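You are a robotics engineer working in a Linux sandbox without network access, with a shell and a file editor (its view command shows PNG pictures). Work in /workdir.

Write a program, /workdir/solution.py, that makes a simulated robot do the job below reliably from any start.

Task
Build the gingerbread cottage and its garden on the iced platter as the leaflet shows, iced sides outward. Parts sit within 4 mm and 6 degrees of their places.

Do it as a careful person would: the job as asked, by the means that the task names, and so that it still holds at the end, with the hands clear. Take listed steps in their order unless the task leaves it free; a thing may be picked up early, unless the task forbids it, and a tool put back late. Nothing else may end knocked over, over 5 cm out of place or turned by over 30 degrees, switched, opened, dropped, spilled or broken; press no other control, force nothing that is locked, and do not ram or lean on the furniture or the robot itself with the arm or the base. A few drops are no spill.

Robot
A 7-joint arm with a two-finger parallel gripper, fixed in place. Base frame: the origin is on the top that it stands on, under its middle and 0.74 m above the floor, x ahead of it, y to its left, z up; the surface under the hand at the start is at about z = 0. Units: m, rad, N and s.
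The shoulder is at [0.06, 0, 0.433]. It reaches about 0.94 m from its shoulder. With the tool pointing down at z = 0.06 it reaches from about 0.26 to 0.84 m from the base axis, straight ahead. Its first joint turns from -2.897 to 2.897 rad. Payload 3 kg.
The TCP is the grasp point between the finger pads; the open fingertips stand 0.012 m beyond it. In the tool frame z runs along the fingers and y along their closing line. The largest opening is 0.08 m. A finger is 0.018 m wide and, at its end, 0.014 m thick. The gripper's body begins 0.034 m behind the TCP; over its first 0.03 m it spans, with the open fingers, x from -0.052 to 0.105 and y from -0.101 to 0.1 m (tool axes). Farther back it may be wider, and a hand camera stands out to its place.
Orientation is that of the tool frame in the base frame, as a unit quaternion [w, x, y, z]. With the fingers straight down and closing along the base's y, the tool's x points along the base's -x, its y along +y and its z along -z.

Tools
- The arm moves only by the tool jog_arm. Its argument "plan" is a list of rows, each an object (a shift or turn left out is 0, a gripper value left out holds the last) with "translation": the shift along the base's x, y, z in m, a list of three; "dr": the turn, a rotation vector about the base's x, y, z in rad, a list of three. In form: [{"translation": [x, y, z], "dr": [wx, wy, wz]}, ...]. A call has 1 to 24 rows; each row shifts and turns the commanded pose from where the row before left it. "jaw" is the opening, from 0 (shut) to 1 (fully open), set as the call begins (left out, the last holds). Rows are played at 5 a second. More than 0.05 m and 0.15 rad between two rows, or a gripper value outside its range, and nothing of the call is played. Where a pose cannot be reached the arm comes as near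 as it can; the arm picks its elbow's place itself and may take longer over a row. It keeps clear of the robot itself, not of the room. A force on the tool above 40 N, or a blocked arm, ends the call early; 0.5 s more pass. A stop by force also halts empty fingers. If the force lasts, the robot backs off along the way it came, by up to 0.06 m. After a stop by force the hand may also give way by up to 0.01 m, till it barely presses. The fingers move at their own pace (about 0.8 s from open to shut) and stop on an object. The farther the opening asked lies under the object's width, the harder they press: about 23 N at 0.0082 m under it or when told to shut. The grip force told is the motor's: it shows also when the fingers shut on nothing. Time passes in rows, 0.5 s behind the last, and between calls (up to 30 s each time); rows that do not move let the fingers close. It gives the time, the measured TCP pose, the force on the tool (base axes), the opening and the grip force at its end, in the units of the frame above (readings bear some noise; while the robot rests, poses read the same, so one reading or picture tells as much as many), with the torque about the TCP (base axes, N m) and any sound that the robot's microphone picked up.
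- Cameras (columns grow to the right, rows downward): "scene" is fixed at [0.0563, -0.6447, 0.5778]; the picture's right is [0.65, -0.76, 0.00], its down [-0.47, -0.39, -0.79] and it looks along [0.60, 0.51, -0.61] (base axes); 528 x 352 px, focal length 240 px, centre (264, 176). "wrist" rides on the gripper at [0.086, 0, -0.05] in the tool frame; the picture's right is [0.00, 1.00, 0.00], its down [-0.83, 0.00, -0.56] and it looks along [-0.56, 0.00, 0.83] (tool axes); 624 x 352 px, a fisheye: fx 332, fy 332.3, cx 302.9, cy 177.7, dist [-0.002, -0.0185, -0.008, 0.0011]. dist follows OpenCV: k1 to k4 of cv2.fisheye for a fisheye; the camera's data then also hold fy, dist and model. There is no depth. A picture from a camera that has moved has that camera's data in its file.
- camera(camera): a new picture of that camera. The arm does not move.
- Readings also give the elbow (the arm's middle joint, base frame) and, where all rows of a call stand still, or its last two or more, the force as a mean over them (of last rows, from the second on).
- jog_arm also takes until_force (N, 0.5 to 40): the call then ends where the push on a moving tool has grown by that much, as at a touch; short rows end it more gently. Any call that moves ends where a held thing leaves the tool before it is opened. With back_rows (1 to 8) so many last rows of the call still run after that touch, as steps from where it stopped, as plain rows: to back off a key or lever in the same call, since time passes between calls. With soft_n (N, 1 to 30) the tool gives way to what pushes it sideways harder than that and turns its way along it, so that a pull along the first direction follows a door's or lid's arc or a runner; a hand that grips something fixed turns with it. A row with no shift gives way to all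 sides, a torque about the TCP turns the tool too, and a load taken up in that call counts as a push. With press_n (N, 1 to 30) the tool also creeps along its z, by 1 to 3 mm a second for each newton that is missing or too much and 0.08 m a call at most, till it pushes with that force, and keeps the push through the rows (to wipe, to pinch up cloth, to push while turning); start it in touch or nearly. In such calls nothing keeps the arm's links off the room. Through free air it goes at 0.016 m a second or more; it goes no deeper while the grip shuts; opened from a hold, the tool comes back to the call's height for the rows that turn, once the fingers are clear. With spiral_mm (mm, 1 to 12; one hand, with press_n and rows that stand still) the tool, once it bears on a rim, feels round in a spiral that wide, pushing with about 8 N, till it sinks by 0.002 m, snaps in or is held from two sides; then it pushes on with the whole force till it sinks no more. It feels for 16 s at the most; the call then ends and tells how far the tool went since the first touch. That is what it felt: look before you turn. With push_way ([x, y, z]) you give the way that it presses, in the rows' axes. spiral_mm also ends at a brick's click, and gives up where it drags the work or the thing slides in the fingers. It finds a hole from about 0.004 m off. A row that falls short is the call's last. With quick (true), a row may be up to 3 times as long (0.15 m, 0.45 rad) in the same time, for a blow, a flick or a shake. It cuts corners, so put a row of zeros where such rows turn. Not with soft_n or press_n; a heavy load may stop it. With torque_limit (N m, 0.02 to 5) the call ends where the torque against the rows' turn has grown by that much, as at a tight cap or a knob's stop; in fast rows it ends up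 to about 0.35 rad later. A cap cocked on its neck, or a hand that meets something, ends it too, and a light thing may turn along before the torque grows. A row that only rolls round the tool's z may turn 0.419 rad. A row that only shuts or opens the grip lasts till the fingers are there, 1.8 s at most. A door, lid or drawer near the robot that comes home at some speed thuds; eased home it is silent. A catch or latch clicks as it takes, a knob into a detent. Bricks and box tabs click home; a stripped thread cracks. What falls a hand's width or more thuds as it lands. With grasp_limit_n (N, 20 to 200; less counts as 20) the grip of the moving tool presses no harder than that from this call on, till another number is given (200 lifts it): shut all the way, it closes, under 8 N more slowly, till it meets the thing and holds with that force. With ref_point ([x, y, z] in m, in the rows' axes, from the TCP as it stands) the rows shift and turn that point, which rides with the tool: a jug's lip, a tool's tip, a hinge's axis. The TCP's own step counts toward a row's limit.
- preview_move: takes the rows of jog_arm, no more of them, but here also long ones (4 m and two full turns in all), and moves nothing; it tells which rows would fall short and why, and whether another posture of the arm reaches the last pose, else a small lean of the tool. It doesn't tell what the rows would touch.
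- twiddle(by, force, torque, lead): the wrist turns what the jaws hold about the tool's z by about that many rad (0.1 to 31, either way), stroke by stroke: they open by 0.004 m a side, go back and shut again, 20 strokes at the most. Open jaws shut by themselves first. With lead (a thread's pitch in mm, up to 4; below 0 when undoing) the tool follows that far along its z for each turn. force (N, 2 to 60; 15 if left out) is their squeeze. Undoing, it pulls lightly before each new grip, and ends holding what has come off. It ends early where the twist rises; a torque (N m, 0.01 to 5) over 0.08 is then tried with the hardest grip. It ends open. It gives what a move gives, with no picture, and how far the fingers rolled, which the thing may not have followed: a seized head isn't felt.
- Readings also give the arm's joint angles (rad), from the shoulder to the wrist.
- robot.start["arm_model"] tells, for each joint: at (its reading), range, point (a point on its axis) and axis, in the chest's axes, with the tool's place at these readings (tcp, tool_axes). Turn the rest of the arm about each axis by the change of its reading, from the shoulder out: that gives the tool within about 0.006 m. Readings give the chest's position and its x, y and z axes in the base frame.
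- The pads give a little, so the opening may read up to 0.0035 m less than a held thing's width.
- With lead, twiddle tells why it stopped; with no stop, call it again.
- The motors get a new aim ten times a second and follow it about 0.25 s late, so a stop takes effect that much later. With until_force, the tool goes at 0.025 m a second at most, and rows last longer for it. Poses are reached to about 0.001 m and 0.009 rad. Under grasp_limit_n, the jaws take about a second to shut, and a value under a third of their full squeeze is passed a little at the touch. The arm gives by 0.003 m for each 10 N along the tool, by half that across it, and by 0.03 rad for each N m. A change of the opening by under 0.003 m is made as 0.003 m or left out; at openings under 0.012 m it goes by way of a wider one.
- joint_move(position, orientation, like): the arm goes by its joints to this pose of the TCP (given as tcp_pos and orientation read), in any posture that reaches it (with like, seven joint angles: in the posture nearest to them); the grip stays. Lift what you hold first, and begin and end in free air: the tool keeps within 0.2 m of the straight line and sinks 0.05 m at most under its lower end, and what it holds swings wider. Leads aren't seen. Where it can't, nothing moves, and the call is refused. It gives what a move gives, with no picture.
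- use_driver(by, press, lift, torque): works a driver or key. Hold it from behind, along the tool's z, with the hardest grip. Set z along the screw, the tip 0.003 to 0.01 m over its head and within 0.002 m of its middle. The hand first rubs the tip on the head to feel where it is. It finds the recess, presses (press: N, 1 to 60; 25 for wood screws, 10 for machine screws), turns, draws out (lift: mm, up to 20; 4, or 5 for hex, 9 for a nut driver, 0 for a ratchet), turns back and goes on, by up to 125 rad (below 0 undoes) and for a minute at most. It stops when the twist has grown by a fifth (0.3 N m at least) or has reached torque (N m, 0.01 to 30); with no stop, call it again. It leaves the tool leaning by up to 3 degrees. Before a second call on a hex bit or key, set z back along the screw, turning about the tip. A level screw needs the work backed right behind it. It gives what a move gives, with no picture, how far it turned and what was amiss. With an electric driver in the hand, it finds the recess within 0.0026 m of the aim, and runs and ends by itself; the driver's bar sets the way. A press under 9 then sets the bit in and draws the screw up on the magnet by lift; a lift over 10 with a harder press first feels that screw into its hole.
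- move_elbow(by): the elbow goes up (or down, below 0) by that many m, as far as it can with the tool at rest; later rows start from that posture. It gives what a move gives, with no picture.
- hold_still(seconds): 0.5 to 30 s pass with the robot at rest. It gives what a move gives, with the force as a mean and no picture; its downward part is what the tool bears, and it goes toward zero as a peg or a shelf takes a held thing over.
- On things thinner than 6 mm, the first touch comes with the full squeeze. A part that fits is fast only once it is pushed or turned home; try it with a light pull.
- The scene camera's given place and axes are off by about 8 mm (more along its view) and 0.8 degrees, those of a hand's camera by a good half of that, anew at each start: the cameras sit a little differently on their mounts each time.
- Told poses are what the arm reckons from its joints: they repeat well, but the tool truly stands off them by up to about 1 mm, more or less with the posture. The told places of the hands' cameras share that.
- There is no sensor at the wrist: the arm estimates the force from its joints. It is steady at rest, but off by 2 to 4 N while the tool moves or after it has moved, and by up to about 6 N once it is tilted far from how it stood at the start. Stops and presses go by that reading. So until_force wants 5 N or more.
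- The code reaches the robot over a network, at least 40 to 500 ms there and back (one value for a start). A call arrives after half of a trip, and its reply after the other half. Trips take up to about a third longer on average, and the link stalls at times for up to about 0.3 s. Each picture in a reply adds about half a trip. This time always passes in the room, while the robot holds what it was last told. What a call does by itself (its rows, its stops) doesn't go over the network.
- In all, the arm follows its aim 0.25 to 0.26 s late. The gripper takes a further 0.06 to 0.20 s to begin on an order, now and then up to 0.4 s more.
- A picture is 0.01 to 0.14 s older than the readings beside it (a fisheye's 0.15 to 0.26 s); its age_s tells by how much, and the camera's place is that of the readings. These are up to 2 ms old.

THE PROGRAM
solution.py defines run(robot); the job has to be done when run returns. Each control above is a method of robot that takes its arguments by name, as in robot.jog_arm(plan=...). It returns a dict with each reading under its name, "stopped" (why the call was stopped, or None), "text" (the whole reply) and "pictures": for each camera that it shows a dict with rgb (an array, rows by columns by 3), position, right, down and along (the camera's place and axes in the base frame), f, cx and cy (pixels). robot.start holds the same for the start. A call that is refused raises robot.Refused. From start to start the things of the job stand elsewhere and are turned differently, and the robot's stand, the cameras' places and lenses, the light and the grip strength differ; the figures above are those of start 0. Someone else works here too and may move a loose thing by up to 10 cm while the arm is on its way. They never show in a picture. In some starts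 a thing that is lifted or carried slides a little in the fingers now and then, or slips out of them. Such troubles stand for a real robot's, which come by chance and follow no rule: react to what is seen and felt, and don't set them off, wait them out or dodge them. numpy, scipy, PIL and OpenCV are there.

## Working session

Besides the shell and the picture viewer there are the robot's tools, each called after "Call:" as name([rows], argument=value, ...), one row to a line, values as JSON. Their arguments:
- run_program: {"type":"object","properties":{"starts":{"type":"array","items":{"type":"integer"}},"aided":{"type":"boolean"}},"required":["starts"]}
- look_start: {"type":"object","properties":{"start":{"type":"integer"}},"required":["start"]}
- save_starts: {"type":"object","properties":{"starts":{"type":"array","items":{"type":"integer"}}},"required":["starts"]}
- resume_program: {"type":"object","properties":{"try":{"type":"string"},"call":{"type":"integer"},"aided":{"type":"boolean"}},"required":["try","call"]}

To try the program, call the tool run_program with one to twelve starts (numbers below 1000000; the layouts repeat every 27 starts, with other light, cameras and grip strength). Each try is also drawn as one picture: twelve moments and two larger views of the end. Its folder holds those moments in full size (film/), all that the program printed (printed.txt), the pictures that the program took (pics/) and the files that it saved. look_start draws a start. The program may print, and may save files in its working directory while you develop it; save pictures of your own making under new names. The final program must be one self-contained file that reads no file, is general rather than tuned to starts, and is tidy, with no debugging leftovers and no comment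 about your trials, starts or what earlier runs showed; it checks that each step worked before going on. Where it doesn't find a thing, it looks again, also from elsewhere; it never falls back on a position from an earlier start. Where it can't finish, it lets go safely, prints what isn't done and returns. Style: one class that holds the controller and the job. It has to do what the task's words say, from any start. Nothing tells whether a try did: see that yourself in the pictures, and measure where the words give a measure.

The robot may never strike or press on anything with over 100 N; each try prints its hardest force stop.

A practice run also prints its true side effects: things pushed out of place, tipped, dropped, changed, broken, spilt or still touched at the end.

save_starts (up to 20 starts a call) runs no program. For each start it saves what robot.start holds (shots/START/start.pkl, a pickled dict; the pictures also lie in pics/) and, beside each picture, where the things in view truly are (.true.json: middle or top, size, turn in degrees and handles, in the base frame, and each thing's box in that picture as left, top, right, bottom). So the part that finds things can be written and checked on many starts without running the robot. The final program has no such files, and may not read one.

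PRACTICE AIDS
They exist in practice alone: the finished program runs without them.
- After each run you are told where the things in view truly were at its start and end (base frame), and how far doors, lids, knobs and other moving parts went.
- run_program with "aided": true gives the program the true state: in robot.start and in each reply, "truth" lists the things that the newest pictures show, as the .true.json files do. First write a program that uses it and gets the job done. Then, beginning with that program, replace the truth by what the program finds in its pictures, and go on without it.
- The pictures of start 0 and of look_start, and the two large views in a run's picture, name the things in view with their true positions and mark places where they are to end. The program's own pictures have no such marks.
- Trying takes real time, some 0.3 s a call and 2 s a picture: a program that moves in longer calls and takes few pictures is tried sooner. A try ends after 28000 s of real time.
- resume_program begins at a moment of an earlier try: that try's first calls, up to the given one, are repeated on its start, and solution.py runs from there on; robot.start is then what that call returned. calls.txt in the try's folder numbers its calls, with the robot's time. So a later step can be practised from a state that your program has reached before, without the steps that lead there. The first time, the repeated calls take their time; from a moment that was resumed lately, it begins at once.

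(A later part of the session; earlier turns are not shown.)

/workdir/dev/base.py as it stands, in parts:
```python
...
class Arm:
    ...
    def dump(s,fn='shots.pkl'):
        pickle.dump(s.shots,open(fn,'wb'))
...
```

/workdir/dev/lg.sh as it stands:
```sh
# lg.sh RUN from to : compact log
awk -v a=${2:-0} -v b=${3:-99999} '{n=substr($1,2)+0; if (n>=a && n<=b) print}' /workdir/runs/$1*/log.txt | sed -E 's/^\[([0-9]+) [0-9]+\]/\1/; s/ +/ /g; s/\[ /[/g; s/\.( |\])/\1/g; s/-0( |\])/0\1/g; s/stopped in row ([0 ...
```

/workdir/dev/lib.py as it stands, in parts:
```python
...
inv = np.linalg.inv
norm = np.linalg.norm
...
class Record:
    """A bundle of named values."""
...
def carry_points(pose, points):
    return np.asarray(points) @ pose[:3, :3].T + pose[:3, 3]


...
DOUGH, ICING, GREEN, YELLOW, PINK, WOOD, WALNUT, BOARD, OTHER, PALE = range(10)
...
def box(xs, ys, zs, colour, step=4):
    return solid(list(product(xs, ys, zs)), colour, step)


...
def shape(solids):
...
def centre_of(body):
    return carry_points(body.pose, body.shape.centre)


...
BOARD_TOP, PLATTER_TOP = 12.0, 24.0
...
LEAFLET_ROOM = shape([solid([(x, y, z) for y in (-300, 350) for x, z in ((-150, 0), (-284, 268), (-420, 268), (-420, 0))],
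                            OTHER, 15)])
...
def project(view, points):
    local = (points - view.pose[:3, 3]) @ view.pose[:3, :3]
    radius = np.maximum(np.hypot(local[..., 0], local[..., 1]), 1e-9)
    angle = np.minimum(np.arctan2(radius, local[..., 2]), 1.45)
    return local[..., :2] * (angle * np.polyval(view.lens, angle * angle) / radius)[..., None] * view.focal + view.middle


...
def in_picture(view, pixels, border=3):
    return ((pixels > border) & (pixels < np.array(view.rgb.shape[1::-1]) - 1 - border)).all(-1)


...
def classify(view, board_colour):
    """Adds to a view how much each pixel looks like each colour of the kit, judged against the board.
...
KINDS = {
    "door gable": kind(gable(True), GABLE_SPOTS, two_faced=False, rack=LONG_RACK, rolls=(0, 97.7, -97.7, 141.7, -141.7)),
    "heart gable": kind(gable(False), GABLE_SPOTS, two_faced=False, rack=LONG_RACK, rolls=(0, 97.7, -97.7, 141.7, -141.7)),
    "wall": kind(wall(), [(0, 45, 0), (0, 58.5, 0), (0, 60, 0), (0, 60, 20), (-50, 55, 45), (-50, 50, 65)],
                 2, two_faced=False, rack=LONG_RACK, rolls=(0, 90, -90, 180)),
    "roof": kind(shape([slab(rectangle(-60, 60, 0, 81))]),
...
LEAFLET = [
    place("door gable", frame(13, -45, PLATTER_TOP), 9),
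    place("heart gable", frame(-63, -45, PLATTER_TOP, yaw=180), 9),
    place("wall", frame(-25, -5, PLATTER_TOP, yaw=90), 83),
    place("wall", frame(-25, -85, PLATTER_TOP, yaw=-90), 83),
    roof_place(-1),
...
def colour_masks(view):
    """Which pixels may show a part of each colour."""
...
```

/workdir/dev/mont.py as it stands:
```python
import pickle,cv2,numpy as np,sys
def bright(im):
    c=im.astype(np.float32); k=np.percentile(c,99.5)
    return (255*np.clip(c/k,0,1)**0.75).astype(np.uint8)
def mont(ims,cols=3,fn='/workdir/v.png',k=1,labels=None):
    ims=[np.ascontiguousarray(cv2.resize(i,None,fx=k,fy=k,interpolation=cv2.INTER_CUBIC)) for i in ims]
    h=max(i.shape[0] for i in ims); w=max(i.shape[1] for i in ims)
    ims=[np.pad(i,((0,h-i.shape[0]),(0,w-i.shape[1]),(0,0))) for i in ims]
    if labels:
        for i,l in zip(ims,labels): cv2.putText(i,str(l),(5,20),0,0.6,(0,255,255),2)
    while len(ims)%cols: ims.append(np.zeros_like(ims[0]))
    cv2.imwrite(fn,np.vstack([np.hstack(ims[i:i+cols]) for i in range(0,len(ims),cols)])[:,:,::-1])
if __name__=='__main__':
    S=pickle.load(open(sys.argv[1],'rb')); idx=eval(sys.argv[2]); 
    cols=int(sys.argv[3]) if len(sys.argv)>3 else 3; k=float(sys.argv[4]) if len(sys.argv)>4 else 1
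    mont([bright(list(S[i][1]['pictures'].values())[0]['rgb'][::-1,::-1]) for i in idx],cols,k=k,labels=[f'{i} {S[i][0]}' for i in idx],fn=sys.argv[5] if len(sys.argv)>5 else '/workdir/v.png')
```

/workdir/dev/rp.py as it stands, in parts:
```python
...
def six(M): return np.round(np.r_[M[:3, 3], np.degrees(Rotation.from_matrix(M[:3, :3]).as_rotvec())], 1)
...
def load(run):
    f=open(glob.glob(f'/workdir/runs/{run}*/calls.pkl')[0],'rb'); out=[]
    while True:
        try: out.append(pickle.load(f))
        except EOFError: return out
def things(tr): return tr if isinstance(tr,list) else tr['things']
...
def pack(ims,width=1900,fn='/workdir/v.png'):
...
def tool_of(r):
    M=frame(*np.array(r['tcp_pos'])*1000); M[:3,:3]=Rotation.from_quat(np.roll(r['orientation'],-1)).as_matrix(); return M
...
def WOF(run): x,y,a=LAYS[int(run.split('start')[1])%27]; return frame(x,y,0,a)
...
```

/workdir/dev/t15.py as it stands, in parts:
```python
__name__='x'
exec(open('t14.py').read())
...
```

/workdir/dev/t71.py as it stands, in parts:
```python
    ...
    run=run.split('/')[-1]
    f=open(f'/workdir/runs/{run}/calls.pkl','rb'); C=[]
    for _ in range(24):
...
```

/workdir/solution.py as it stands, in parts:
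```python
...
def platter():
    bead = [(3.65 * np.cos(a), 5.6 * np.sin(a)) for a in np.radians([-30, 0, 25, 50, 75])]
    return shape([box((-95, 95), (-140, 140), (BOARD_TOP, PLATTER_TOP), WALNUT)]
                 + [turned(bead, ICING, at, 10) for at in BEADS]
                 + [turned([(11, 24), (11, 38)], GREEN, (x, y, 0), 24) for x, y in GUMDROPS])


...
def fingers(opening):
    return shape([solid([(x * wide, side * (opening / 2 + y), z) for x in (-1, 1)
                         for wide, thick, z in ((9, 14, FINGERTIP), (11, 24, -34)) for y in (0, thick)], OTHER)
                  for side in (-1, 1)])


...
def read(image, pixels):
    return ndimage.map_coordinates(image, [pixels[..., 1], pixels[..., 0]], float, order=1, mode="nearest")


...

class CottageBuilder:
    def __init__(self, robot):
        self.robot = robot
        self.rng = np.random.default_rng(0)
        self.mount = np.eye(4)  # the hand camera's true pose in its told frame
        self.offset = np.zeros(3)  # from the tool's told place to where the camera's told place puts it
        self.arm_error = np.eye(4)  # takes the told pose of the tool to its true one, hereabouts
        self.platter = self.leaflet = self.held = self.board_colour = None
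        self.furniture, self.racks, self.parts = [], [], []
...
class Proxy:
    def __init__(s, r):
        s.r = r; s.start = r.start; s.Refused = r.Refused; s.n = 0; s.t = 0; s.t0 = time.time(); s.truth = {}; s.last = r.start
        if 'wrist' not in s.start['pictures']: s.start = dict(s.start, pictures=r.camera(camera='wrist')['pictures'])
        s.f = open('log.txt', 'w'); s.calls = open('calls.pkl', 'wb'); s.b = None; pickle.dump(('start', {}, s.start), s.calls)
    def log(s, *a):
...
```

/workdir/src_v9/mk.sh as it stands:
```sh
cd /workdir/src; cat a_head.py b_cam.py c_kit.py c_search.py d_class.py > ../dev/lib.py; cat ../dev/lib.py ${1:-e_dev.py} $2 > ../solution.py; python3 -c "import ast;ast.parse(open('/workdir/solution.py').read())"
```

```bash
cd /workdir; ls runs/041_start216 runs/037_start200; du -sh runs; df -h /workdir | tail -1; python3 - <<'E'
import pickle
f=open('/workdir/runs/041_start216/calls.pkl','rb')
for i in range(62):
    c=pickle.load(f)
print(c[0],c[2].keys()); t=c[2]['truth']; print(type(t)); 
t=t if isinstance(t,list) else t['things']
for x in t[:4]: print(x)
E
```

```text
runs/037_start200:
calls.pkl
calls.txt
film
film.png
log.txt
pics
printed.txt
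solution.py

runs/041_start216:
calls.pkl
calls.txt
film
film.png
log.txt
pics
printed.txt
solution.py
12G	runs
/dev/vda        252G   14G   68G  17% /
hold_still dict_keys(['stopped', 'text', 't', 'tcp_pos', 'orientation', 'wrist_force', 'mean force', 'wrist_torque', 'opening', 'gripper_force', 'joint angles', 'elbow', 'chest position', 'chest axes', 'truth', 'pictures'])
<class 'list'>
{'name': 'gingerbread door gable', 'centre': [0.472, -0.004, 0.055], 'size': [0.141, 0.008, 0.118], 'yaw': 89.0, 'tilt': 53, 'foot_top_z': [0.011, 0.098]}
{'name': 'gingerbread heart gable', 'centre': [0.425, -0.05, 0.071], 'size': [0.141, 0.008, 0.118], 'yaw': 90.0, 'tilt': 11, 'foot_top_z': [0.012, 0.129]}
{'name': 'gingerbread wall', 'centre': [0.52, 0.485, 0.045], 'size': [0.116, 0.008, 0.066], 'yaw': 90.0, 'tilt': 0, 'foot_top_z': [0.012, 0.078]}
{'name': 'gingerbread wall', 'centre': [0.6, 0.485, 0.045], 'size': [0.116, 0.008, 0.066], 'yaw': 90.0, 'tilt': 0, 'foot_top_z': [0.012, 0.078]}
```

```bash
cd /workdir/dev; mkdir -p cases; cat > dump.py <<'E'
import sys,pickle,os,time,glob
run=sys.argv[1]; d=f'/workdir/runs/{run}'
f=open(d+'/calls.pkl','rb')
os.makedirs(f'/tmp/rep_{run}',exist_ok=True); os.chdir(f'/tmp/rep_{run}')
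src=open(d+'/solution.py').read().replace("s.calls = open('calls.pkl', 'wb')","s.calls = open('/dev/null', 'wb')")
G={'__name__':'sol'}; exec(src,G); np=G['np']
class Ref(Exception): pass
class R:
    Refused=Ref; n=0; truth={}
    start=pickle.load(f)[2]
    def __getattr__(s,name):
        def call(**k):
            try: n,kk,r=pickle.load(f)
            except EOFError: print(run,'eof',R.n); os._exit(0)
            R.n+=1
            if n!=name: print(run,'diverged',R.n,n,name); os._exit(0)
            if isinstance(r,str): raise Ref(r)
            if r.get('truth'): R.truth=r['truth']
            return r
        return call
B=G['CottageBuilder']; rec0=B.recognise; loc0=B.locate
def state(s,views):
    kind=lambda r: next((n for n,k in G['KINDS'].items() if k.rack is r.shape),None) or '!'+next(n for n,k in G['KINDS'].items() if k.shape is r.shape)
    return dict(n=R.n,platter=s.platter.pose,furn=[b.pose for b in s.furniture],colour=s.board_colour,racks=[(kind(r),r.pose) for r in s.racks],
      parts=[(p.name,p.pose,p.found,G['LEAFLET'].index(p.place) if p.place else None,p.home) for p in s.parts],
      views=[dict(rgb=v.rgb,told=v.told,pose=v.pose,focal=v.focal,middle=v.middle,lens=v.lens,to_tool=v.to_tool,hand=v.hand,opening=2*(v.fingers.high[1]-24)) for v in views],truth=R.truth)
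def rec(s,views,upright):
    st=state(s,views); r=rec0(s,views,upright)
    if not upright:
        st['res']=[(p.name,p.pose,p.share,p.matched) for p in r]; pickle.dump(st,open(f'/workdir/dev/cases/{run}_{R.n:04d}.pkl','wb'))
    return r
B.recognise=rec
G['run'](R()); print(run,'done',R.n)
E
(for r in 216 218 220; do OMP_NUM_THREADS=1 python3 dump.py 041_start$r; done > a.txt 2>&1 &) ; (for r in 223 238; do OMP_NUM_THREADS=1 python3 dump.py 041_start$r; done; for r in $(cd ../runs; ls -d 037*); do OMP_NUM_THREADS=1 python3 dump.py $r; done) > b.txt 2>&1 &
sleep 240; cat a.txt b.txt; ls cases | wc -l
```

```text
41
```

```bash
cd /workdir; sh dev/lg.sh 041_start216 495 835 150 | grep -v REVIEW | head -60; echo; sh dev/lg.sh 041_start220 600 800 150 | grep -v REVIEW | head -50
```

```text
499 release [-25 -103.5 89.5 -35.1 -35.1 -84.7] arm [0.3 -0.4 0.8] 40 0.8 true [160 -286 53] y90.0 t0
514 meas roof [-25.4 -105.4 86.7 -35.1 -35.1 -84.7] d [0 0 0 0 0 0] 80 0.22 arm [0.3 0.6 -0.6] true [-76 -122 57] y80.0 t90
514 TROUBLE Stuck('the roof is not where it was')
514 LOST roof
542 meas wall [-25.9 -85.8 23.8 -3.3 -2.2 -93.1] d [0.6 -0.5 0.7 -0.7 -2.7 -3.2] 326 0.54 arm [0.7 -0.3 0.4] true [-26 -85 57] y-3.0 t3
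543 found roof [-116 -113.5 56.8 -98.3 53.4 -106.6] 492 0.77 true [-76 -122 57] y80.0 t90
573 found roof [-116.3 -113.3 55.6 -98.7 53.4 -106.9] 376 0.76 true [-76 -122 57] y80.0 t90
586 found roof [-36.2 -127.7 56.3 29 -88.1 -43.9] 996 0.82 true [-76 -122 57] y80.0 t90
586 plan roof grip [0 63 77] [0 -0.87 -0.5 ] [1 0 0] goal [-5 -244.5 72 90 0 0 ] 3.2
592 meas roof [-36.1 -127.8 56.4 29.1 -88.1 -43.9] d [0.1 -0.1 -0.1 0.1 0.1 -0.1] 170 0.83 arm [-0.1 -0.5 0.8] true [-76 -122 57] y80.0 t90
602 release [-5 -244.9 72.2 89.9 0.1 -0.1] arm [0 0 0] 0 0.0 true [-5 -286 73] y-174.0 t90
616 meas roof [-4.3 -244.6 70.1 89.9 -0.2 -0.1] d [0.7 -2.1 -0.3 0 -0.2 0.2] 313 0.88 arm [-0.7 0.4 -0.2] true [-4 -286 72] y-170.0 t90
616 plan roof grip [0 59 55] [0 -0.67 -0.74] [1 0 0] goal [-25 -105.8 86.8 -35.2 -35.2 -84.9] 0.1
622 meas roof [-4.3 -244.6 69.9 89.9 -0.1 -0.1] d [0 -0.2 0 0 0.1 -0.1] 207 0.91 arm [-0.7 0.1 0.3] true [-4 -286 72] y-170.0 t90
633 release [-24.8 -104.3 88.8 -34.9 -35.3 -84.7] arm [-0.1 -0.9 1.2] 111 0.82 true [160 -286 53] y90.0 t0
648 meas roof [-24.9 -106.1 87.4 -35.1 -35.3 -84.8] d [0 0 0 0 0 0] 57 0.14 arm [0.5 0.2 -0.3] true [-69 -113 63] y66.0 t80
648 TROUBLE Stuck('the roof is not where it was')
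648 LOST roof
665 found roof [-30.1 -121.9 55.6 23.6 -79.4 -50.3] 517 0.81 true [-69 -113 63] y66.0 t80
680 found roof [-30.1 -121.9 55.2 23.7 -79.5 -50.2] 1131 0.86 true [-69 -113 63] y66.0 t80
680 plan roof grip [0 54 72] [0 -0.87 -0.5 ] [1 0 0] goal [-5 -244.5 72 90 0 0 ] 3.9
686 meas roof [-29.8 -122.2 54.9 23.5 -79.8 -50.1] d [0 -0.3 -0.3 0.1 -0.3 0.1] 166 0.87 arm [0.1 -0.4 0.7] true [-69 -113 63] y66.0 t80
696 release [-5.9 -244 71.8 90 0.1 0.2] arm [0 0 0] 0 0.0 true [-6 -286 74] y-92.0 t90
710 meas roof [-8 -243.8 70.2 89.9 0.9 1 ] d [-2.1 -1.7 -0.2 -0.1 1 -0.1] 278 0.76 arm [-0.7 0.1 -0.6] true [-6 -286 72] y-180.0 t90
710 plan roof grip [0 59 55] [0 -0.67 -0.74] [1 0 0] goal [-25 -105.8 86.8 -35.2 -35.2 -84.9] 0.1
716 meas roof [-6.6 -244.5 68.5 89.9 -0.2 0 ] d [1.5 -1.7 0.7 0 -1.3 0.1] 153 0.67 arm [-0.9 0.2 0 ] true [-6 -286 72] y-180.0 t90
727 release [-25.1 -103.8 89 -35.3 -35.2 -85 ] arm [0.3 -0.3 0.8] 96 0.73 true [160 -286 53] y90.0 t0
742 meas roof [-25 -106.1 87.2 -35 -35.5 -84.5] d [0 0 0 0 0 0] 68 0.19 arm [0.7 0.5 -0.4] true [-74 -120 56] y80.0 t90
742 TROUBLE Stuck('the roof is not where it was')
742 LOST roof
823 TROUBLE Stuck('the roof was not found')
823 RESULT 4:FAIL(341)
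823 plan forked tree grip [0 -16 64] [0 0 -1] [1 0 0] goal [-40 100 24 0 0 0] 0.4
831 meas forked tree [-84.5 209.4 11 -0.2 -0.7 -0.2] d [0.5 -0.6 -1 -0.2 -0.7 -0.2] 185 0.74 arm [0 0 -0.6] true [-85 209 56] y90.0 t0

608 release [-25.7 -103.5 89.1 -35.2 -34.8 -85.1] arm [-0.3 -0.3 0.3] 47 0.89 true [161 -285 53] y45.0 t0
623 meas roof [-24.9 -105.4 87.1 -35.1 -35 -84.6] d [0 0 0 0 0 0] 47 0.11 arm [-1.1 -0.3 0.2] true [-75 -122 58] y35.0 t90
623 TROUBLE Stuck('the roof is not where it was')
623 LOST roof
640 found roof [-36 -129.9 57.1 29.4 -88.3 -44.6] 524 0.89 true [-75 -122 58] y35.0 t90
653 found roof [-35.9 -129.7 57.3 29.4 -88.3 -44.5] 1157 0.9 true [-75 -122 58] y35.0 t90
653 plan roof grip [0 63 77] [0 -0.87 -0.5 ] [1 0 0] goal [-25 -105.8 86.8 -35.2 -35.2 -84.9] 0.7
659 meas roof [-36.1 -129.8 57.1 29.3 -88.3 -44.5] d [-0.1 -0.2 0.1 0 -0.1 0.1] 156 0.8 arm [0.5 -0.6 0 ] true [-75 -122 58] y35.0 t90
668 release [-24.8 -103.6 89.1 -35.1 -34.9 -85.3] arm [0.6 -0.4 1.2] 108 0.85 true [-23 -76 116] y-45.0 t45
669 STOP jog_arm touch r4 [-1.4, -2.7, 3.5] []
683 meas roof [-24.9 -104.5 88.6 -35.2 -34.9 -85.2] d [0 0 0 0 0 0] 62 0.15 arm [-0.6 -0.2 -0.2] true [-79 -115 60] y35.0 t90
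683 TROUBLE Stuck('the roof is not where it was')
683 LOST roof
708 meas wall [-24.9 -84.4 23.7 -1.3 -0.9 -93.6] d [-1.1 -1 0 -0.2 -1.3 -3.4] 315 0.53 arm [-0.3 0.1 0.1] true [-24 -82 57] y-49.0 t1
709 found roof [-119.4 -108.5 58.8 -96.3 55.4 -105.2] 535 0.81 true [-79 -115 60] y35.0 t90
724 found roof [-39.9 -123.4 58.9 30.9 -88.3 -46.5] 1192 0.86 true [-79 -115 60] y35.0 t90
724 plan roof grip [0 63 64] [0 -0.87 -0.5 ] [1 0 0] goal [-25 -105.8 86.8 -35.2 -35.2 -84.9] 0.5
730 meas roof [-40.2 -123.5 58.5 30.8 -88.3 -46.3] d [-0.2 -0.4 0.3 0 0.1 0.1] 175 0.85 arm [0.7 -0.4 -0.2] true [-79 -115 60] y35.0 t90
739 release [-24.6 -104.1 89.3 -35.1 -35.1 -84.8] arm [1 -1.2 1.6] 106 0.64 true [-24 -77 115] y-44.0 t45
740 STOP jog_arm touch r5 [-1.1, -1.5, 5.6] []
754 meas roof [-25.1 -104.7 88.7 -35.1 -35.1 -84.9] d [0 0 0 0 0 0] 45 0.12 arm [-0.7 -0.3 0 ] true [-79 -115 59] y34.0 t90
754 TROUBLE Stuck('the roof is not where it was')
754 LOST roof
771 found roof [-120.1 -108.5 58.9 -97 55.2 -105.1] 601 0.86 true [-79 -115 59] y34.0 t90
783 found roof [-40.5 -123.3 58.4 30.5 -88.1 -46.1] 1270 0.89 true [-79 -115 59] y34.0 t90
783 plan roof grip [0 63 64] [0 -0.87 -0.5 ] [1 0 0] goal [-25 -105.8 86.8 -35.2 -35.2 -84.9] 0.6
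789 meas roof [-40.5 -123.4 58.2 30.4 -88.1 -46.1] d [0 -0.2 0 0 -0.1 0.1] 175 0.85 arm [0.5 -0.7 0.2] true [-79 -115 59] y34.0 t90
798 release [-25.5 -103.4 89.2 -35.2 -35 -84.7] arm [1.1 -1 1.1] 112 0.67 true [-25 -76 116] y-45.0 t45
```

```bash
cd /workdir; sh dev/lg.sh 041_start216 251 400 150 | grep -v REVIEW | head -32; echo; sh dev/lg.sh 041_start220 275 500 150 | grep -v REVIEW | grep -E "plan|TROUBLE|PUTB"; cat dev/a.txt dev/b.txt
```

```text
251 DROPPING wall 34 42 [-20.7 31.9 138.3 0.2 -0.1 130.5]
253 TROUBLE Dropped('it slipped from the fingers')
253 LOST wall
282 meas heart gable [-62 -44.4 25.5 36.4 -0.5 -176.2] d [-1.1 -0.6 0.9 0.5 23.1 -0.1] 372 0.5 arm [-0.1 -0.3 0.1] true [-89 -46 78] y-90.0 t28
283 found wall [-37.2 20.6 46.1 13.7 24.6 119.1] 834 0.87 true [-26 27 77] y-149.0 t23
296 found wall [-37.1 20.6 46.3 13.7 24.5 119.1] 1640 0.86 true [-26 27 77] y-149.0 t23
296 plan heart gable grip [0 0 92] [0 0 -1] [1 0 0] goal [-85 -285 12 0 0 0] 0.1
303 meas heart gable [-61.9 -45.1 25.6 42.3 -0.4 -174.9] d [-0.1 0.7 0.1 -0.1 3.9 0 ] 512 0.91 arm [0.1 0.5 0.1] true [-89 -46 78] y-90.0 t28
303 TROUBLE Stuck('the heart gable has shifted')
303 plan heart gable grip [-11 0 89] [0.57 0 -0.82] [0 -1 0] goal [-85 -285 12 0 0 0] 0.8
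307 meas heart gable [-61.9 -45.1 25.4 42.4 -0.4 -174.8] d [0.1 0 -0.2 0 0.1 0 ] 172 0.66 arm [0 -0.1 0.5] true [-89 -46 78] y-90.0 t28
312 GRIPF 19.9 65.3 true [-89 -46 179] y-90.0 t28
318 release [-85.1 -285.3 11.9 -0.3 -0.1 -0.1] arm [0.3 -0.1 -0.2] 213 0.65 true [-86 -286 72] y90.0 t1
332 meas heart gable [-85.3 -285.5 11 0 0 -0.2] d [-0.2 -0.2 -0.9 0.3 0.1 -0.1] 533 0.82 arm [-0.6 -0.2 -0.6] true [-85 -286 71] y90.0 t0
332 plan wall grip [0 0 58] [0 0 -1] [-1 0 0] goal [-25 -5 24 0 0 90] 0.1
338 meas wall [-37.1 20.6 46.3 13.7 24.5 119.1] d [0 0 0 0 0 0] 67 0.15 arm [-0.2 -0.6 -0.6] true [-6 14 57] y-117.0 t11
338 TROUBLE Stuck('the wall is not where it was')
338 LOST wall
356 found wall [-11.8 17.4 23.6 14.4 -3.7 152.2] 972 0.89 true [-6 14 57] y-117.0 t11
369 found wall [-11.8 17.3 23.8 14.4 -3.6 152.2] 1901 0.89 true [-6 14 57] y-117.0 t11
369 plan wall grip [0 -58 45] [0 0.5 -0.87] [1 0 0] goal [-25 -5 24 0 0 90] 1.2
375 meas wall [-11.7 17.4 23.6 14.4 -3.6 152.2] d [0 -0.1 -0.1 0 0 0 ] 274 0.93 arm [-0.1 -0.4 0.3] true [-6 14 57] y-117.0 t11
385 release [-24.7 -4.4 24.7 -0.1 -0.3 89.6] arm [-0.2 0.1 -0.3] 530 0.82 true [-25 -5 59] y180.0 t0
399 meas wall [-24.5 -4.8 22.3 0 0 89.6] d [-0.4 -0.2 -2.4 0.3 0.2 -0.1] 452 0.92 arm [-0.1 -0.3 -0.3] true [-25 -5 57] y180.0 t0
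399 RESULT 2:ok(161)
399 plan wall grip [0 0 58] [0 0 -1] [1 0 0] goal [-25 -85 24 0 0 -90] 0.1

277 TROUBLE Dropped('it slipped from the fingers')
323 plan heart gable grip [0 0 92] [0 0 -1] [1 0 0] goal [-85 -286.3 12 0 0 0.1] 0.1
356 plan wall grip [0 -62 31] [0 0.87 -0.5 ] [1 0 0] goal [-25 -5 24 0 0 90] 2.6
362 TROUBLE Stuck('the wall has shifted')
362 plan wall grip [0 -62 31] [0 0.87 -0.5 ] [1 0 0] goal [-25 -5 24 0 0 90] 2.6
397 TROUBLE Stuck('the wall does not go home')
397 PUTBACK wall
460 plan wall grip [0 23 51] [0 -0.5 -0.87] [1 0 0] goal [-25 -5 24 0 0 90] 2.7
```

```bash
cd /workdir; for a in "216 1157" "218 1163" "223 866" "238 833"; do set -- $a; sh dev/lg.sh 041_start$1 $2 9999 150 | grep -v REVIEW | grep -E "plan|TROUBLE|PUTB|found|GRIPF|NOPLAN|STOP|DROPP|release" | awk '!/found/ || (c++%2==1)'; echo; done
```

```text
1157 DROPPING yellow lollipop 8 55 [9 317.4 55.7 -0.2 0 -54.2]
1159 TROUBLE Dropped('it slipped from the fingers')
1191 found yellow lollipop [12.4 316.2 14.6 -71.5 38.4 -45.4] 659 0.81 true [39 334 21] y35.0 t79
1191 NOPLAN yellow lollipop 0.5
1191 TROUBLE Stuck('no grip takes the yellow lollipop to its place')
1191 plan pink lollipop grip [0 0 57] [0 0.26 -0.97] [1 0 0] goal [40 118 24 0 0 0] 0.3
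1203 DROPPING pink lollipop 15 19 [43.9 147 64.5 0.2 0 0.1]
1205 TROUBLE Dropped('it slipped from the fingers')
1238 found pink lollipop [93.3 113.8 27.3 18.1 -88.4 15.2] 697 0.93 true [62 101 27] y-69.0 t90
1238 plan pink lollipop grip [9 3 34] [-1 0 0] [0 0 -1] goal [121.4 152.1 16 90.7 -52.4 90.7] 5.1
1250 TROUBLE Stuck('the fingers did not close on the pink lollipop')
1285 found pink lollipop [96.5 115.2 27.2 13.9 -89.2 19.8] 579 0.81 true [65 102 27] y-68.0 t90
1285 plan pink lollipop grip [13 0 29] [-0.94 0 -0.34] [0 -1 0] goal [101.4 182.1 16 90.7 -52.4 90.7] 4.6
1295 TROUBLE Stuck('the fingers did not close on the pink lollipop')
1329 found pink lollipop [96.7 113.3 27.4 11.5 -90.4 19.9] 557 0.81 true [65 101 27] y-70.0 t90

1163 DROPPING yellow lollipop 7 55 [9.9 323.2 55.4 0 -0.3 -47 ]
1165 TROUBLE Dropped('it slipped from the fingers')
1199 found yellow lollipop [36.5 325.7 15.2 57.6 78.3 -68.2] 691 0.9 true [42 292 15] y-170.0 t90
1199 plan yellow lollipop grip [-11 1 34] [0.94 0.34 0 ] [0 0 1] goal [77.1 269.9 26.1 -127.3 0 127.3] 2.8
1210 TROUBLE Stuck('the fingers did not close on the yellow lollipop')
1244 found yellow lollipop [36.4 329 14.9 65.3 68.8 -57.7] 571 0.75 true [42 296 15] y-170.0 t90
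1244 plan yellow lollipop grip [-11 -1 34] [0.94 -0.34 0 ] [0 0 -1] goal [32.1 251.4 26.1 -110.4 29.6 110.4] 2.8
1255 TROUBLE Stuck('the fingers did not close on the yellow lollipop')
1285 found yellow lollipop [35.7 331.8 14.7 72.1 -70.3 82.6] 592 0.78 true [41 298 15] y-170.0 t90
1285 plan pink lollipop grip [0 0 57] [0 0 -1] [-1 0 0] goal [40 118 24 0 0 0] 0.4
1295 GRIPF 24.5 6.1000000000000005 true [81 361 68] y89.0 t0
1296 DROPPING pink lollipop 12 19 [51.6 190.1 56 0.1 0.2 -0.3]
1298 TROUBLE Dropped('it slipped from the fingers')
1328 found pink lollipop [51.8 175 13.5 65.1 3.9 1.7] 652 0.85 true [53 145 28] y95.0 t65
1328 NOPLAN pink lollipop 0.7
1328 TROUBLE Stuck('no grip takes the pink lollipop to its place')

866 DROPPING yellow lollipop 19 22 [58.3 88.9 66 0 -0.1 -0.1]
868 TROUBLE Dropped('it slipped from the fingers')
901 found yellow lollipop [92.4 61 27.7 66.8 -72 69.3] 718 0.91 true [91 27 27] y-2.0 t90
901 plan yellow lollipop grip [9 0 9] [-1 0 0] [0 1 0] goal [121.4 122.1 16 90.7 -52.4 90.7] 3.3
911 TROUBLE Stuck('the fingers did not close on the yellow lollipop')
942 found yellow lollipop [91.9 61 27.5 53.5 92.1 -91.6] 616 0.77 true [90 27 27] y-2.0 t90
942 plan yellow lollipop grip [-12 -3 34] [0.82 0.57 0 ] [0 0 1] goal [121.4 27.9 16.1 -46.7 80.9 46.7] 3.4
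948 TROUBLE Stuck('the yellow lollipop is not where it was')
980 found yellow lollipop [92.3 61.1 27.4 39.1 105.3 -107.3] 606 0.76 true [90 27 27] y-2.0 t90
980 plan pink lollipop grip [0 0 57] [0 0.26 -0.97] [-1 0 0] goal [40 118 24 0 0 180] 0.4
991 DROPPING pink lollipop 2 29 [76 342.1 56.2 -0.1 0 11.3]
993 TROUBLE Dropped('it slipped from the fingers')
1025 found pink lollipop [64.1 334.9 13.6 78.3 30.2 -43 ] 745 0.93 true [60 302 19] y-178.0 t82
1025 NOPLAN pink lollipop 1.4
1025 TROUBLE Stuck('no grip takes the pink lollipop to its place')

833 DROPPING yellow lollipop 9 55 [9.6 311.3 56.1 0.1 -0.1 -61.1]
835 TROUBLE Dropped('it slipped from the fingers')
868 found yellow lollipop [14.9 293.6 13.3 98.8 -33.6 129.2] 628 0.85 true [43 277 21] y64.0 t78
868 plan yellow lollipop grip [11 -1 58] [-0.57 0.21 -0.79] [0 -0.96592583 -0.25881905] goal [60 75 24 0 0 0] 2.0
880 GRIPF 18.0 20.6 true [43 278 37] y64.0 t78
886 release [60.6 75.4 23.7 0.1 -0.2 0.1] arm [-0.3 0.4 0.1] 281 0.78 true [60 73 58] y-91.0 t2
905 plan pink lollipop grip [0 0 57] [0 0 -1] [-1 0 0] goal [40 118 24 0 0 0] 0.3
920 DROPPING pink lollipop 8 19 [61.7 246.4 55.8 0.1 -0.1 0 ]
922 TROUBLE Dropped('it slipped from the fingers')
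953 found pink lollipop [125.3 229.3 15.3 89.9 56.5 -96.4] 700 0.93 true [106 199 15] y-32.0 t90
953 plan pink lollipop grip [-11 1 34] [0.94 0.34 0 ] [0 0 1] goal [98.5 177.8 26.1 -90.7 52.4 90.7] 3.6
965 TROUBLE Stuck('the fingers did not close on the pink lollipop')
997 found pink lollipop [131 229.6 15.2 41.4 -83.7 45 ] 578 0.78 true [111 201 15] y-34.0 t90
997 plan pink lollipop grip [11 1 34] [-0.94 0.34 0 ] [0 0 -1] goal [152.2 191.5 26 -23.5 -87.8 -23.5] 3.7
1009 TROUBLE Stuck('the fingers did not close on the pink lollipop')
1040 found pink lollipop [133.2 234.3 15.1 36.5 -88.3 54.3] 526 0.74 true [114 205 15] y-32.0 t90
```

```bash
cd /workdir/dev; cat a.txt b.txt; ls cases | wc -l; cat > t72.py <<'E'
import pickle,sys
for run,a in (('218',1150),('223',850),('238',820),('216',1140)):
    f=open(f'/workdir/runs/041_start{run}/calls.pkl','rb'); i=0; keys=set(); last=None
    while True:
        try: n,k,r=pickle.load(f)
        except EOFError: break
        if i>=a and not isinstance(r,str):
            for t in r.get('truth') or []:
                if 'lolli' in t['name'] and 'holder' not in t['name']:
                    key=(t['name'],tuple(t),tuple(t['size']))
                    if key not in keys: keys.add(key); print(run,i,t)
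            if 'sound' in r['text'] or 'heard' in r['text']: print(run,i,[l for l in r['text'].split('\n') if 'sound' in l or 'heard' in l])
            if k.get('jaw')==0: print(run,i,'close',r['opening'],r['gripper_force'],k.get('grasp_limit_n'))
        i+=1
E
python3 t72.py | cut -c1-200
```

```text
63
218 1150 {'name': 'yellow flower lollipop', 'centre': [0.52, 0.545, 0.046], 'size': [0.026, 0.008, 0.068], 'yaw': 90.0, 'tilt': 0, 'foot_top_z': [0.012, 0.08]}
218 1150 {'name': 'pink flower lollipop', 'centre': [0.6, 0.545, 0.046], 'size': [0.026, 0.008, 0.068], 'yaw': 90.0, 'tilt': 0, 'foot_top_z': [0.012, 0.08]}
218 1160 close 0.0059 21.6 20
218 1165 close 0.0 0.0 None
218 1208 close 0.0596 20.0 20
218 1253 close 0.0578 15.8 20
218 1293 close 0.0061 24.3 20
218 1298 close 0.0004 0.1 None
223 850 {'name': 'yellow flower lollipop', 'centre': [0.42, 0.695, 0.046], 'size': [0.026, 0.008, 0.068], 'yaw': 90.0, 'tilt': 0, 'foot_top_z': [0.012, 0.08]}
223 850 {'name': 'pink flower lollipop', 'centre': [0.5, 0.695, 0.046], 'size': [0.026, 0.008, 0.068], 'yaw': 90.0, 'tilt': 0, 'foot_top_z': [0.012, 0.08]}
223 863 close 0.0063 21.6 20
223 868 close 0.0 2.6 None
223 909 close 0.0022 18.5 20
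223 988 close 0.0057 18.9 20
223 993 close 0.0 0.0 None
238 820 {'name': 'yellow flower lollipop', 'centre': [0.47, 0.595, 0.046], 'size': [0.026, 0.008, 0.068], 'yaw': 90.0, 'tilt': 0, 'foot_top_z': [0.012, 0.08]}
238 820 {'name': 'pink flower lollipop', 'centre': [0.55, 0.595, 0.046], 'size': [0.026, 0.008, 0.068], 'yaw': 90.0, 'tilt': 0, 'foot_top_z': [0.012, 0.08]}
238 830 close 0.0061 22.0 20
238 835 close 0.0 6.1 None
238 879 close 0.0215 17.3 20
238 917 close 0.0058 20.5 20
238 922 close 0.0 7.1 None
238 963 close 0.0594 17.7 20
238 1007 close 0.056 18.0 20
216 1140 {'name': 'yellow flower lollipop', 'centre': [0.52, 0.595, 0.046], 'size': [0.026, 0.008, 0.068], 'yaw': 90.0, 'tilt': 0, 'foot_top_z': [0.012, 0.08]}
216 1140 {'name': 'pink flower lollipop', 'centre': [0.6, 0.595, 0.046], 'size': [0.026, 0.008, 0.068], 'yaw': 90.0, 'tilt': 0, 'foot_top_z': [0.012, 0.08]}
216 1154 close 0.0059 21.3 20
216 1159 close 0.0 32.9 None
216 1200 close 0.0059 20.9 20
216 1205 close 0.0 31.9 None
216 1248 close 0.059 15.9 20
216 1293 close 0.0 0.1 20
```

```bash
cd /workdir; sh dev/lg.sh 041_start216 839 925 150 | grep -v REVIEW; echo;  sh dev/lg.sh 041_start220 130 260 150 | grep -v REVIEW; echo; sh dev/lg.sh 041_start238 645 800 150 | grep -v REVIEW; echo; grep -h -B3 GRIPF runs/04*/log.txt runs/03[5-9]*/log.txt | grep -E "plan " | grep -vE "\[ ?-?1\. +-?0\. +-?0\.\] goal|\[-?1 0 0\]|\[ ?-?1\. +0\. +0\.\]" | sed -E 's/ +/ /g; s/goal.*//; s/^\[[0-9 ]+\] plan//' | sort | uniq -c | sort -k2 | head -70
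```

```text
839 DROPPING forked tree 36 55 [-70.3 111.9 60.1 0.3 -0.4 115.7]
841 TROUBLE Dropped('it slipped from the fingers')
841 LOST forked tree
859 found forked tree [-95.1 114 28.7 -35.8 -104.3 -53.4] 777 0.78 true [-118 149 18] y-143.0 t104
875 found forked tree [-95.1 113.9 28.6 -35.8 -104.2 -53.3] 1535 0.77 true [-118 149 18] y-143.0 t104
875 plan forked tree grip [12 1 2] [-0.71 -0.18 0.68] [0 0.96592583 0.25881905] goal [24.4 110.5 42 110.4 -29.6 110.4] 12.4
881 meas forked tree [-95.1 113.9 28.4 -35.9 -104.1 -53.3] d [-0.2 -0.1 0 -0.1 0 0.1] 296 0.73 arm [0.6 0.3 -0.2] true [-118 149 18] y-143.0 t104
887 TROUBLE Stuck('the fingers did not close on the forked tree')
887 LOST forked tree
905 found forked tree [-118.2 114.6 16 -52.3 -87.3 -72.4] 805 0.8 true [-127 156 14] y-168.0 t93
918 found forked tree [-118.2 114.6 16 -52.3 -87.4 -72.3] 1618 0.8 true [-127 156 14] y-168.0 t93
918 NOPLAN forked tree 0.9
918 TROUBLE Stuck('no grip takes the forked tree to its place')
918 RESULT 7:FAIL(95)
918 plan fence grip [0 -22 33] [0 0.47 -0.88] [1 0 0] goal [73 5 24 0 0 180] 0.4
924 meas fence [160.2 209.9 11.6 0 -0.5 0 ] d [0.2 -0.1 -0.4 0 -0.5 0 ] 223 0.9 arm [0.8 -0.2 0 ] true [160 209 31] y90.0 t0

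130 DROPPING heart gable 15 29 [-73.3 -151.2 51.6 0 -0.1 99.7]
132 TROUBLE Dropped('it slipped from the fingers')
132 LOST heart gable
150 found heart gable [-73.2 -160.8 20.9 -58.1 56 76.8] 1522 0.85 true [-75 -104 38] y136.0 t74
163 found heart gable [-73.3 -160.9 21.2 -58.1 56.1 76.8] 2935 0.82 true [-75 -104 38] y136.0 t74
163 plan heart gable grip [-11 -67 33] [0.94 -0.34 0 ] [0 0 -1] goal [-40 -136.3 28 69.3 69.3 -69.3] 1.7
168 meas heart gable [-73.5 -160.9 21.5 -58 56.1 76.8] d [-0.3 0.1 0.1 0.1 0 0 ] 355 0.94 arm [0.8 -0.8 0.3] true [-75 -104 38] y136.0 t74
174 TROUBLE Stuck('the fingers did not close on the heart gable')
174 LOST heart gable
193 found heart gable [-127.2 -148.6 15.7 -36.1 66.9 26.2] 1538 0.89 true [-86 -107 32] y85.0 t76
205 found heart gable [-127.3 -148.5 15.7 -36.1 66.8 26.2] 3069 0.88 true [-86 -107 32] y85.0 t76
205 plan heart gable grip [-12 -63 33] [0.82 0.57 0 ] [0 0 1] goal [-86.4 -230.8 89.9 -0.1 135.5 -118.4] 1.6
211 meas heart gable [-127.4 -148.4 16 -36 67 26.1] d [-0.3 0.1 0.1 0.1 0.1 0 ] 507 0.9 arm [-0.9 -1.3 0.2] true [-86 -107 32] y85.0 t76
216 GRIPF 19.9 61.199999999999996 true [-88 -109 73] y84.0 t75
222 release [-86.6 -232.2 91.2 0.5 -135.1 118.4] arm [0 0 0] 0 0.0 true [-85 -287 83] y48.0 t97
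232 meas heart gable [-85.3 -214.6 72 -0.4 -117.3 135.9] d [-1.5 21.3 -14.9 15.9 0.5 0.4] 435 0.7 arm [-1.1 -0.7 -0.3] true [-86 -268 82] y-135.0 t82
232 plan heart gable grip [0 -10 90] [0 0.64 -0.77] [1 0 0] goal [-63 -45 24 0 0 180] 0.1
238 meas heart gable [-85.1 -211 72.7 -0.4 -117.3 135.8] d [-0.2 -1.2 -3.4 -0.1 0 -0.1] 331 0.68 arm [-0.2 -1.5 -0.1] true [-86 -268 82] y-135.0 t82
248 release [-63.2 -45.1 24.2 0.1 -0.4 179.7] arm [0 -2.5 0 ] 205 0.86 true [-65 -42 83] y-136.0 t0

645 DROPPING fence 19 30 [101.4 36.9 102 -0.1 -0.1 0 ]
647 TROUBLE Dropped('it slipped from the fingers')
647 LOST fence
665 found fence [100.6 27.8 15.6 -0.1 89.8 -0.1] 582 0.82 true [119 27 16] y90.0 t90
683 found fence [100.5 27.9 15.5 126.7 0 127.8] 1178 0.82 true [119 27 16] y90.0 t90
683 plan fence grip [12 0 24] [-0.82 0 -0.57] [0 1 0] goal [73 -95 24 0 0 0] 1.9
689 meas fence [100.5 27.9 15.6 126.9 -0.1 127.5] d [0.2 0 0.1 -0.1 -0.2 0 ] 187 0.94 arm [-0.3 -0.4 0.3] true [119 27 16] y90.0 t90
692 STOP jog_arm touch r11 [-1.7, 0.0, 2.2] []
694 TROUBLE Stuck('the fingers did not close on the fence')
694 LOST fence
712 found fence [112.5 -1.6 15.6 -2.2 90.7 3.3] 613 0.86 true [131 -1 16] y93.0 t90
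743 found fence [112.5 -1.6 14.4 -124.6 -3.9 -126.7] 438 0.86 true [131 -1 16] y93.0 t90
775 found fence [112.4 -2.1 15.7 -2.4 95.4 2.7] 217 0.84 true [131 -1 16] y93.0 t90
789 found fence [112.4 -1.5 15.8 -2.7 92.2 2.7] 832 0.85 true [131 -1 16] y93.0 t90
789 plan fence grip [-12 0 24] [0.82 0 -0.57] [0 -1 0] goal [73 -95 24 0 0 180] 1.5
795 meas fence [112.4 -1.6 15.6 -3.1 91.6 2.3] d [0.2 -0.1 0 0 -0.5 -0.6] 39 1.0 arm [0 -0.2 0.5] true [131 -1 16] y93.0 t90
800 GRIPF 17.7 54.199999999999996 true [130 0 21] y94.0 t90

      1  arched tree grip [-12. 0. 58.] [ 0.82 0. -0.57] [ 0. -1. -0.] 
      1  arched tree grip [-12. 0. 61.] [ 0.71 0. -0.71] [0. 1. 0.] 
      1  arched tree grip [-9. 0. 61.] [ 1. 0. -0.] [ 0. -1. 0.] 
      1  arched tree grip [12. 0. 11.] [-0.82 0. -0.57] [ 0. -1. -0.] 
      1  arched tree grip [12. 0. 61.] [-0.71 0. -0.71] [ 0. -1. -0.] 
      1  door gable grip [-12. 0. 86.] [ 0.71 0. -0.71] [-0. 1. 0.] 
      1  door gable grip [12. 0. 84.] [-0.82 0. -0.57] [ 0. -1. -0.] 
      1  door gable grip [12. 0. 86.] [-0.71 0. -0.71] [-0. 1. 0.] 
      1  fence grip [-12. 0. 24.] [ 0.82 0. -0.57] [ 0. -1. -0.] 
      1  forked tree grip [-13. -2. 68.] [ 0.71 0.18 -0.68] [-0. 0.96592583 0.25881905] 
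      2  heart gable grip [-11. 0. 89.] [ 0.57 0. -0.82] [ 0. -1. -0.] 
      1  heart gable grip [-12. -63. 33.] [ 0.82 0.57 -0. ] [-0. 0. 1.] 
      1  wall grip [ 12. -25. 33.] [-0.71 0.71 -0. ] [ 0. -0. -1.] 
      1  wall grip [ 13. -47. 33.] [-0.82 -0.57 0. ] [-0. 0. 1.] 
      1  wall grip [-11. -16. 33.] [ 0.57 0.82 -0. ] [-0. 0. 1.] 
      1  yellow lollipop grip [11. -1. 58.] [-0.57 0.21 -0.79] [ 0. -0.96592583 -0.25881905] 
```

```bash
cd /workdir/dev; cat > t73.py <<'E'
from rp import *
C=load('041_start238'); W=WOF('041_start238')
for i in list(range(690,696))+list(range(796,801)):
    n,k,r=C[i]
    if 'tcp_pos' in r: print(i,n,{a:b for a,b in k.items() if a!='plan'},six(inv(W)@tool_of(r)),r['opening'],r['gripper_force'],r['wrist_force'],(r['stopped'] or '')[:100],[(t['centre'],t['yaw'],t['tilt']) for t in r['truth'] if 'fence' in t['name'] and t['tilt']>30])
E
OMP_NUM_THREADS=1 python3 t73.py; cat a.txt b.txt; ls cases | wc -l
```

```text
690 jog_arm {'jaw': np.float64(0.975)} [ 156.1  -26.4   72.4 -171.7    0.5   53.4] 0.0783 0.2 [-1.2, 0.5, 1.1]  [([0.59, 0.263, 0.016], 90.0, 90)]
691 jog_arm {} [151.1  28.3  64.5 171.9   0.2 -53.5] 0.0783 0.1 [-2.2, -0.6, 0.2]  [([0.59, 0.263, 0.016], 90.0, 90)]
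692 jog_arm {'until_force': 10} [129.8  29.   34.7 171.5   0.2 -52.9] 0.078 0.0 [-1.7, 0.0, 2.2] stopped in row 11: the force on the tool changed by as much as was asked; the commanded pose now lie [([0.602, 0.235, 0.016], 93.0, 90)]
693 jog_arm {'jaw': np.float64(0.85)} [129.8  28.7  34.9 171.5   0.2 -52.9] 0.0681 0.2 [-1.7, -0.1, 0.6]  [([0.602, 0.235, 0.016], 93.0, 90)]
694 jog_arm {} [155.2  28.3  71.9 171.6   0.2 -52.9] 0.0679 0.1 [-1.4, 0.6, 1.1]  [([0.602, 0.235, 0.016], 93.0, 90)]
695 jog_arm {} [155.6  28.1 199.3 171.7   0.2 -53.4] 0.0679 0.0 [-0.9, -0.6, 0.8]  [([0.602, 0.235, 0.016], 93.0, 90)]
796 jog_arm {'jaw': np.float64(0.8625)} [173.4 -52.2  70.8 169.6   4.8 -56.9] 0.069 0.0 [-1.5, 0.7, 1.2]  [([0.602, 0.235, 0.016], 93.0, 90)]
797 jog_arm {} [164.4   2.5  62.4 169.3   4.6 -56.3] 0.069 0.0 [-0.4, 0.7, 2.4]  [([0.602, 0.235, 0.016], 93.0, 90)]
798 jog_arm {'until_force': 10} [138.1   0.8  27.8 169.7   4.7 -56.2] 0.069 0.2 [0.3, 0.3, 5.3]  [([0.602, 0.235, 0.016], 93.0, 90)]
799 jog_arm {'jaw': 0, 'grasp_limit_n': 20} [136.9   0.8  27.6 169.8   5.5 -56. ] 0.0542 17.9 [-0.7, 2.2, 4.5]  [([0.601, 0.236, 0.016], 94.0, 90)]
800 jog_arm {} [136.8   0.7  32.7 169.    5.  -55.9] 0.0542 17.7 [-0.8, -0.2, 1.2]  [([0.601, 0.236, 0.021], 94.0, 90)]
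70
```

```bash
cd /workdir/dev; ps aux | grep dump.py | grep -v grep | cut -c1-150; ls cases | cut -c1-12 | uniq -c; du -sh cases; free -m
```

```text
     35 041_start216
     37 041_start223
313M	cases
               total        used        free      shared  buff/cache   available
Mem:            3984         906        1949          13        1376        3077
Swap:              0           0           0
```

```bash
cd /workdir/dev; cat > sb.py <<'E'
from rp import *
def case(fn,cls=None):
    st=pickle.load(open(glob.glob(f'/workdir/dev/cases/*{fn}*')[0],'rb'))
    b=object.__new__(cls or CottageBuilder); b.rng=np.random.default_rng(0); b.held=None; b.board_colour=st['colour']; b.mount=np.eye(4)
    b.platter=Record(shape=platter(),pose=st['platter']); W=st['furn'][1]
    b.furniture=[b.platter,Record(shape=shape([box((-120,200),(-390,390),(0,BOARD_TOP),BOARD,8)]),pose=W),Record(shape=shape([box((-600,210),(-600,600),(-40,0),OTHER,50)]),pose=W)]
    b.leaflet=Record(shape=LEAFLET_ROOM,pose=W)
    b.racks=[Record(shape=KINDS[n[1:]].shape if n[0]=='!' else KINDS[n].rack,pose=p) for n,p in st['racks']]
    b.parts=[Record(name=n,shape=KINDS[n].shape,pose=p,found=f,place=None if k is None else LEAFLET[k],home=h,gripped=0,views=[],missed=[]) for n,p,f,k,h in st['parts']]
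    views=[]
    for d in st['views']:
        op=d.pop('opening'); views.append(classify(Record(fingers=fingers(round(op)),**d),b.board_colour))
    tr=things(st['truth']); lost=[p for p in b.parts if not p.found]; truth={}
    for p in lost:
        c=[t for t in tr if all(w in t['name'] for w in p.name.split()) and 'holder' not in t['name']]
        c=[t for t in c if all(norm(np.array(t['centre'])*1000-centre_of(q))>8 for q in b.parts if q.found and q.name==p.name)]
        if c: truth[p.name]=(np.array(c[0]['centre'])*1000,c[0]['tilt'])
    return b,views,truth,st
def show(b,views,c,half=70,masks=True,colour=DOUGH,k=2):
    ims=[]
    for v in views:
        u=project(v,c).astype(int)
        if not in_picture(v,u): continue
        sl=np.s_[max(0,u[1]-half):u[1]+half,max(0,u[0]-half):u[0]+half]
        im=bright(v.rgb).copy(); m=colour_masks(v)[colour]
        im=cv2.resize(im[sl],None,fx=k,fy=k,interpolation=cv2.INTER_CUBIC); m=cv2.resize(m[sl],None,fx=k,fy=k,interpolation=cv2.INTER_NEAREST)
        if masks: im[cv2.morphologyEx(m,cv2.MORPH_GRADIENT,np.ones((2,2)))>0]=(0,0,255)
        ims.append(im[::-1,::-1])
    return ims
E
cat > t74.py <<'E'
from sb import *
ims=[]
for fn in sys.argv[1:]:
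    b,views,truth,st=case(fn)
    for name,(c,tilt) in truth.items():
        print(fn,name,carry_points(inv(b.platter.pose),c).round(),tilt,len(views)); ims+=show(b,views,c,55,colour=KINDS[name].colour)
pack(ims,1800)
E
ls cases | tr '\n' ' ' | sed 's/041_start//g; s/.pkl//g'; OMP_NUM_THREADS=1 python3 t74.py 216_0061 216_1034 223_0417 223_0461 223_0685 223_0792
```

```text
216_0061 216_0090 216_0107 216_0123 216_0136 216_0196 216_0209 216_0283 216_0296 216_0356 216_0369 216_0437 216_0451 216_0543 216_0557 216_0573 216_0586 216_0665 216_0680 216_0759 216_0775 216_0791 216_0806 216_0823 216_0859 216_0875 216_0905 216_0918 216_0947 216_0963 216_1020 216_1034 216_1050 216_1066 216_1082 216_1098 223_0052 223_0067 223_0103 223_0119 223_0147 223_0163 223_0226 223_0240 223_0310 223_0325 223_0417 223_0432 223_0448 223_0461 223_0488 223_0503 223_0534 223_0550 223_0609 223_0622 223_0685 223_0700 223_0716 223_0731 223_0746 223_0762 223_0792 223_0807 223_0822 223_0886 223_0901 223_0927 223_0942 223_0965 223_0980 223_1010 223_1025 238_0049 216_0061 door gable [ -48. -240.   55.] 53 5
216_1034 fence [127. 166.  31.] 0 10
223_0417 wall [110. 220.  23.] 102 5
223_0461 wall [110. 220.  23.] 102 10
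223_0685 fence [104. 121.  40.] 21 5
223_0792 fence [105. 120.  40.] 21 5
```

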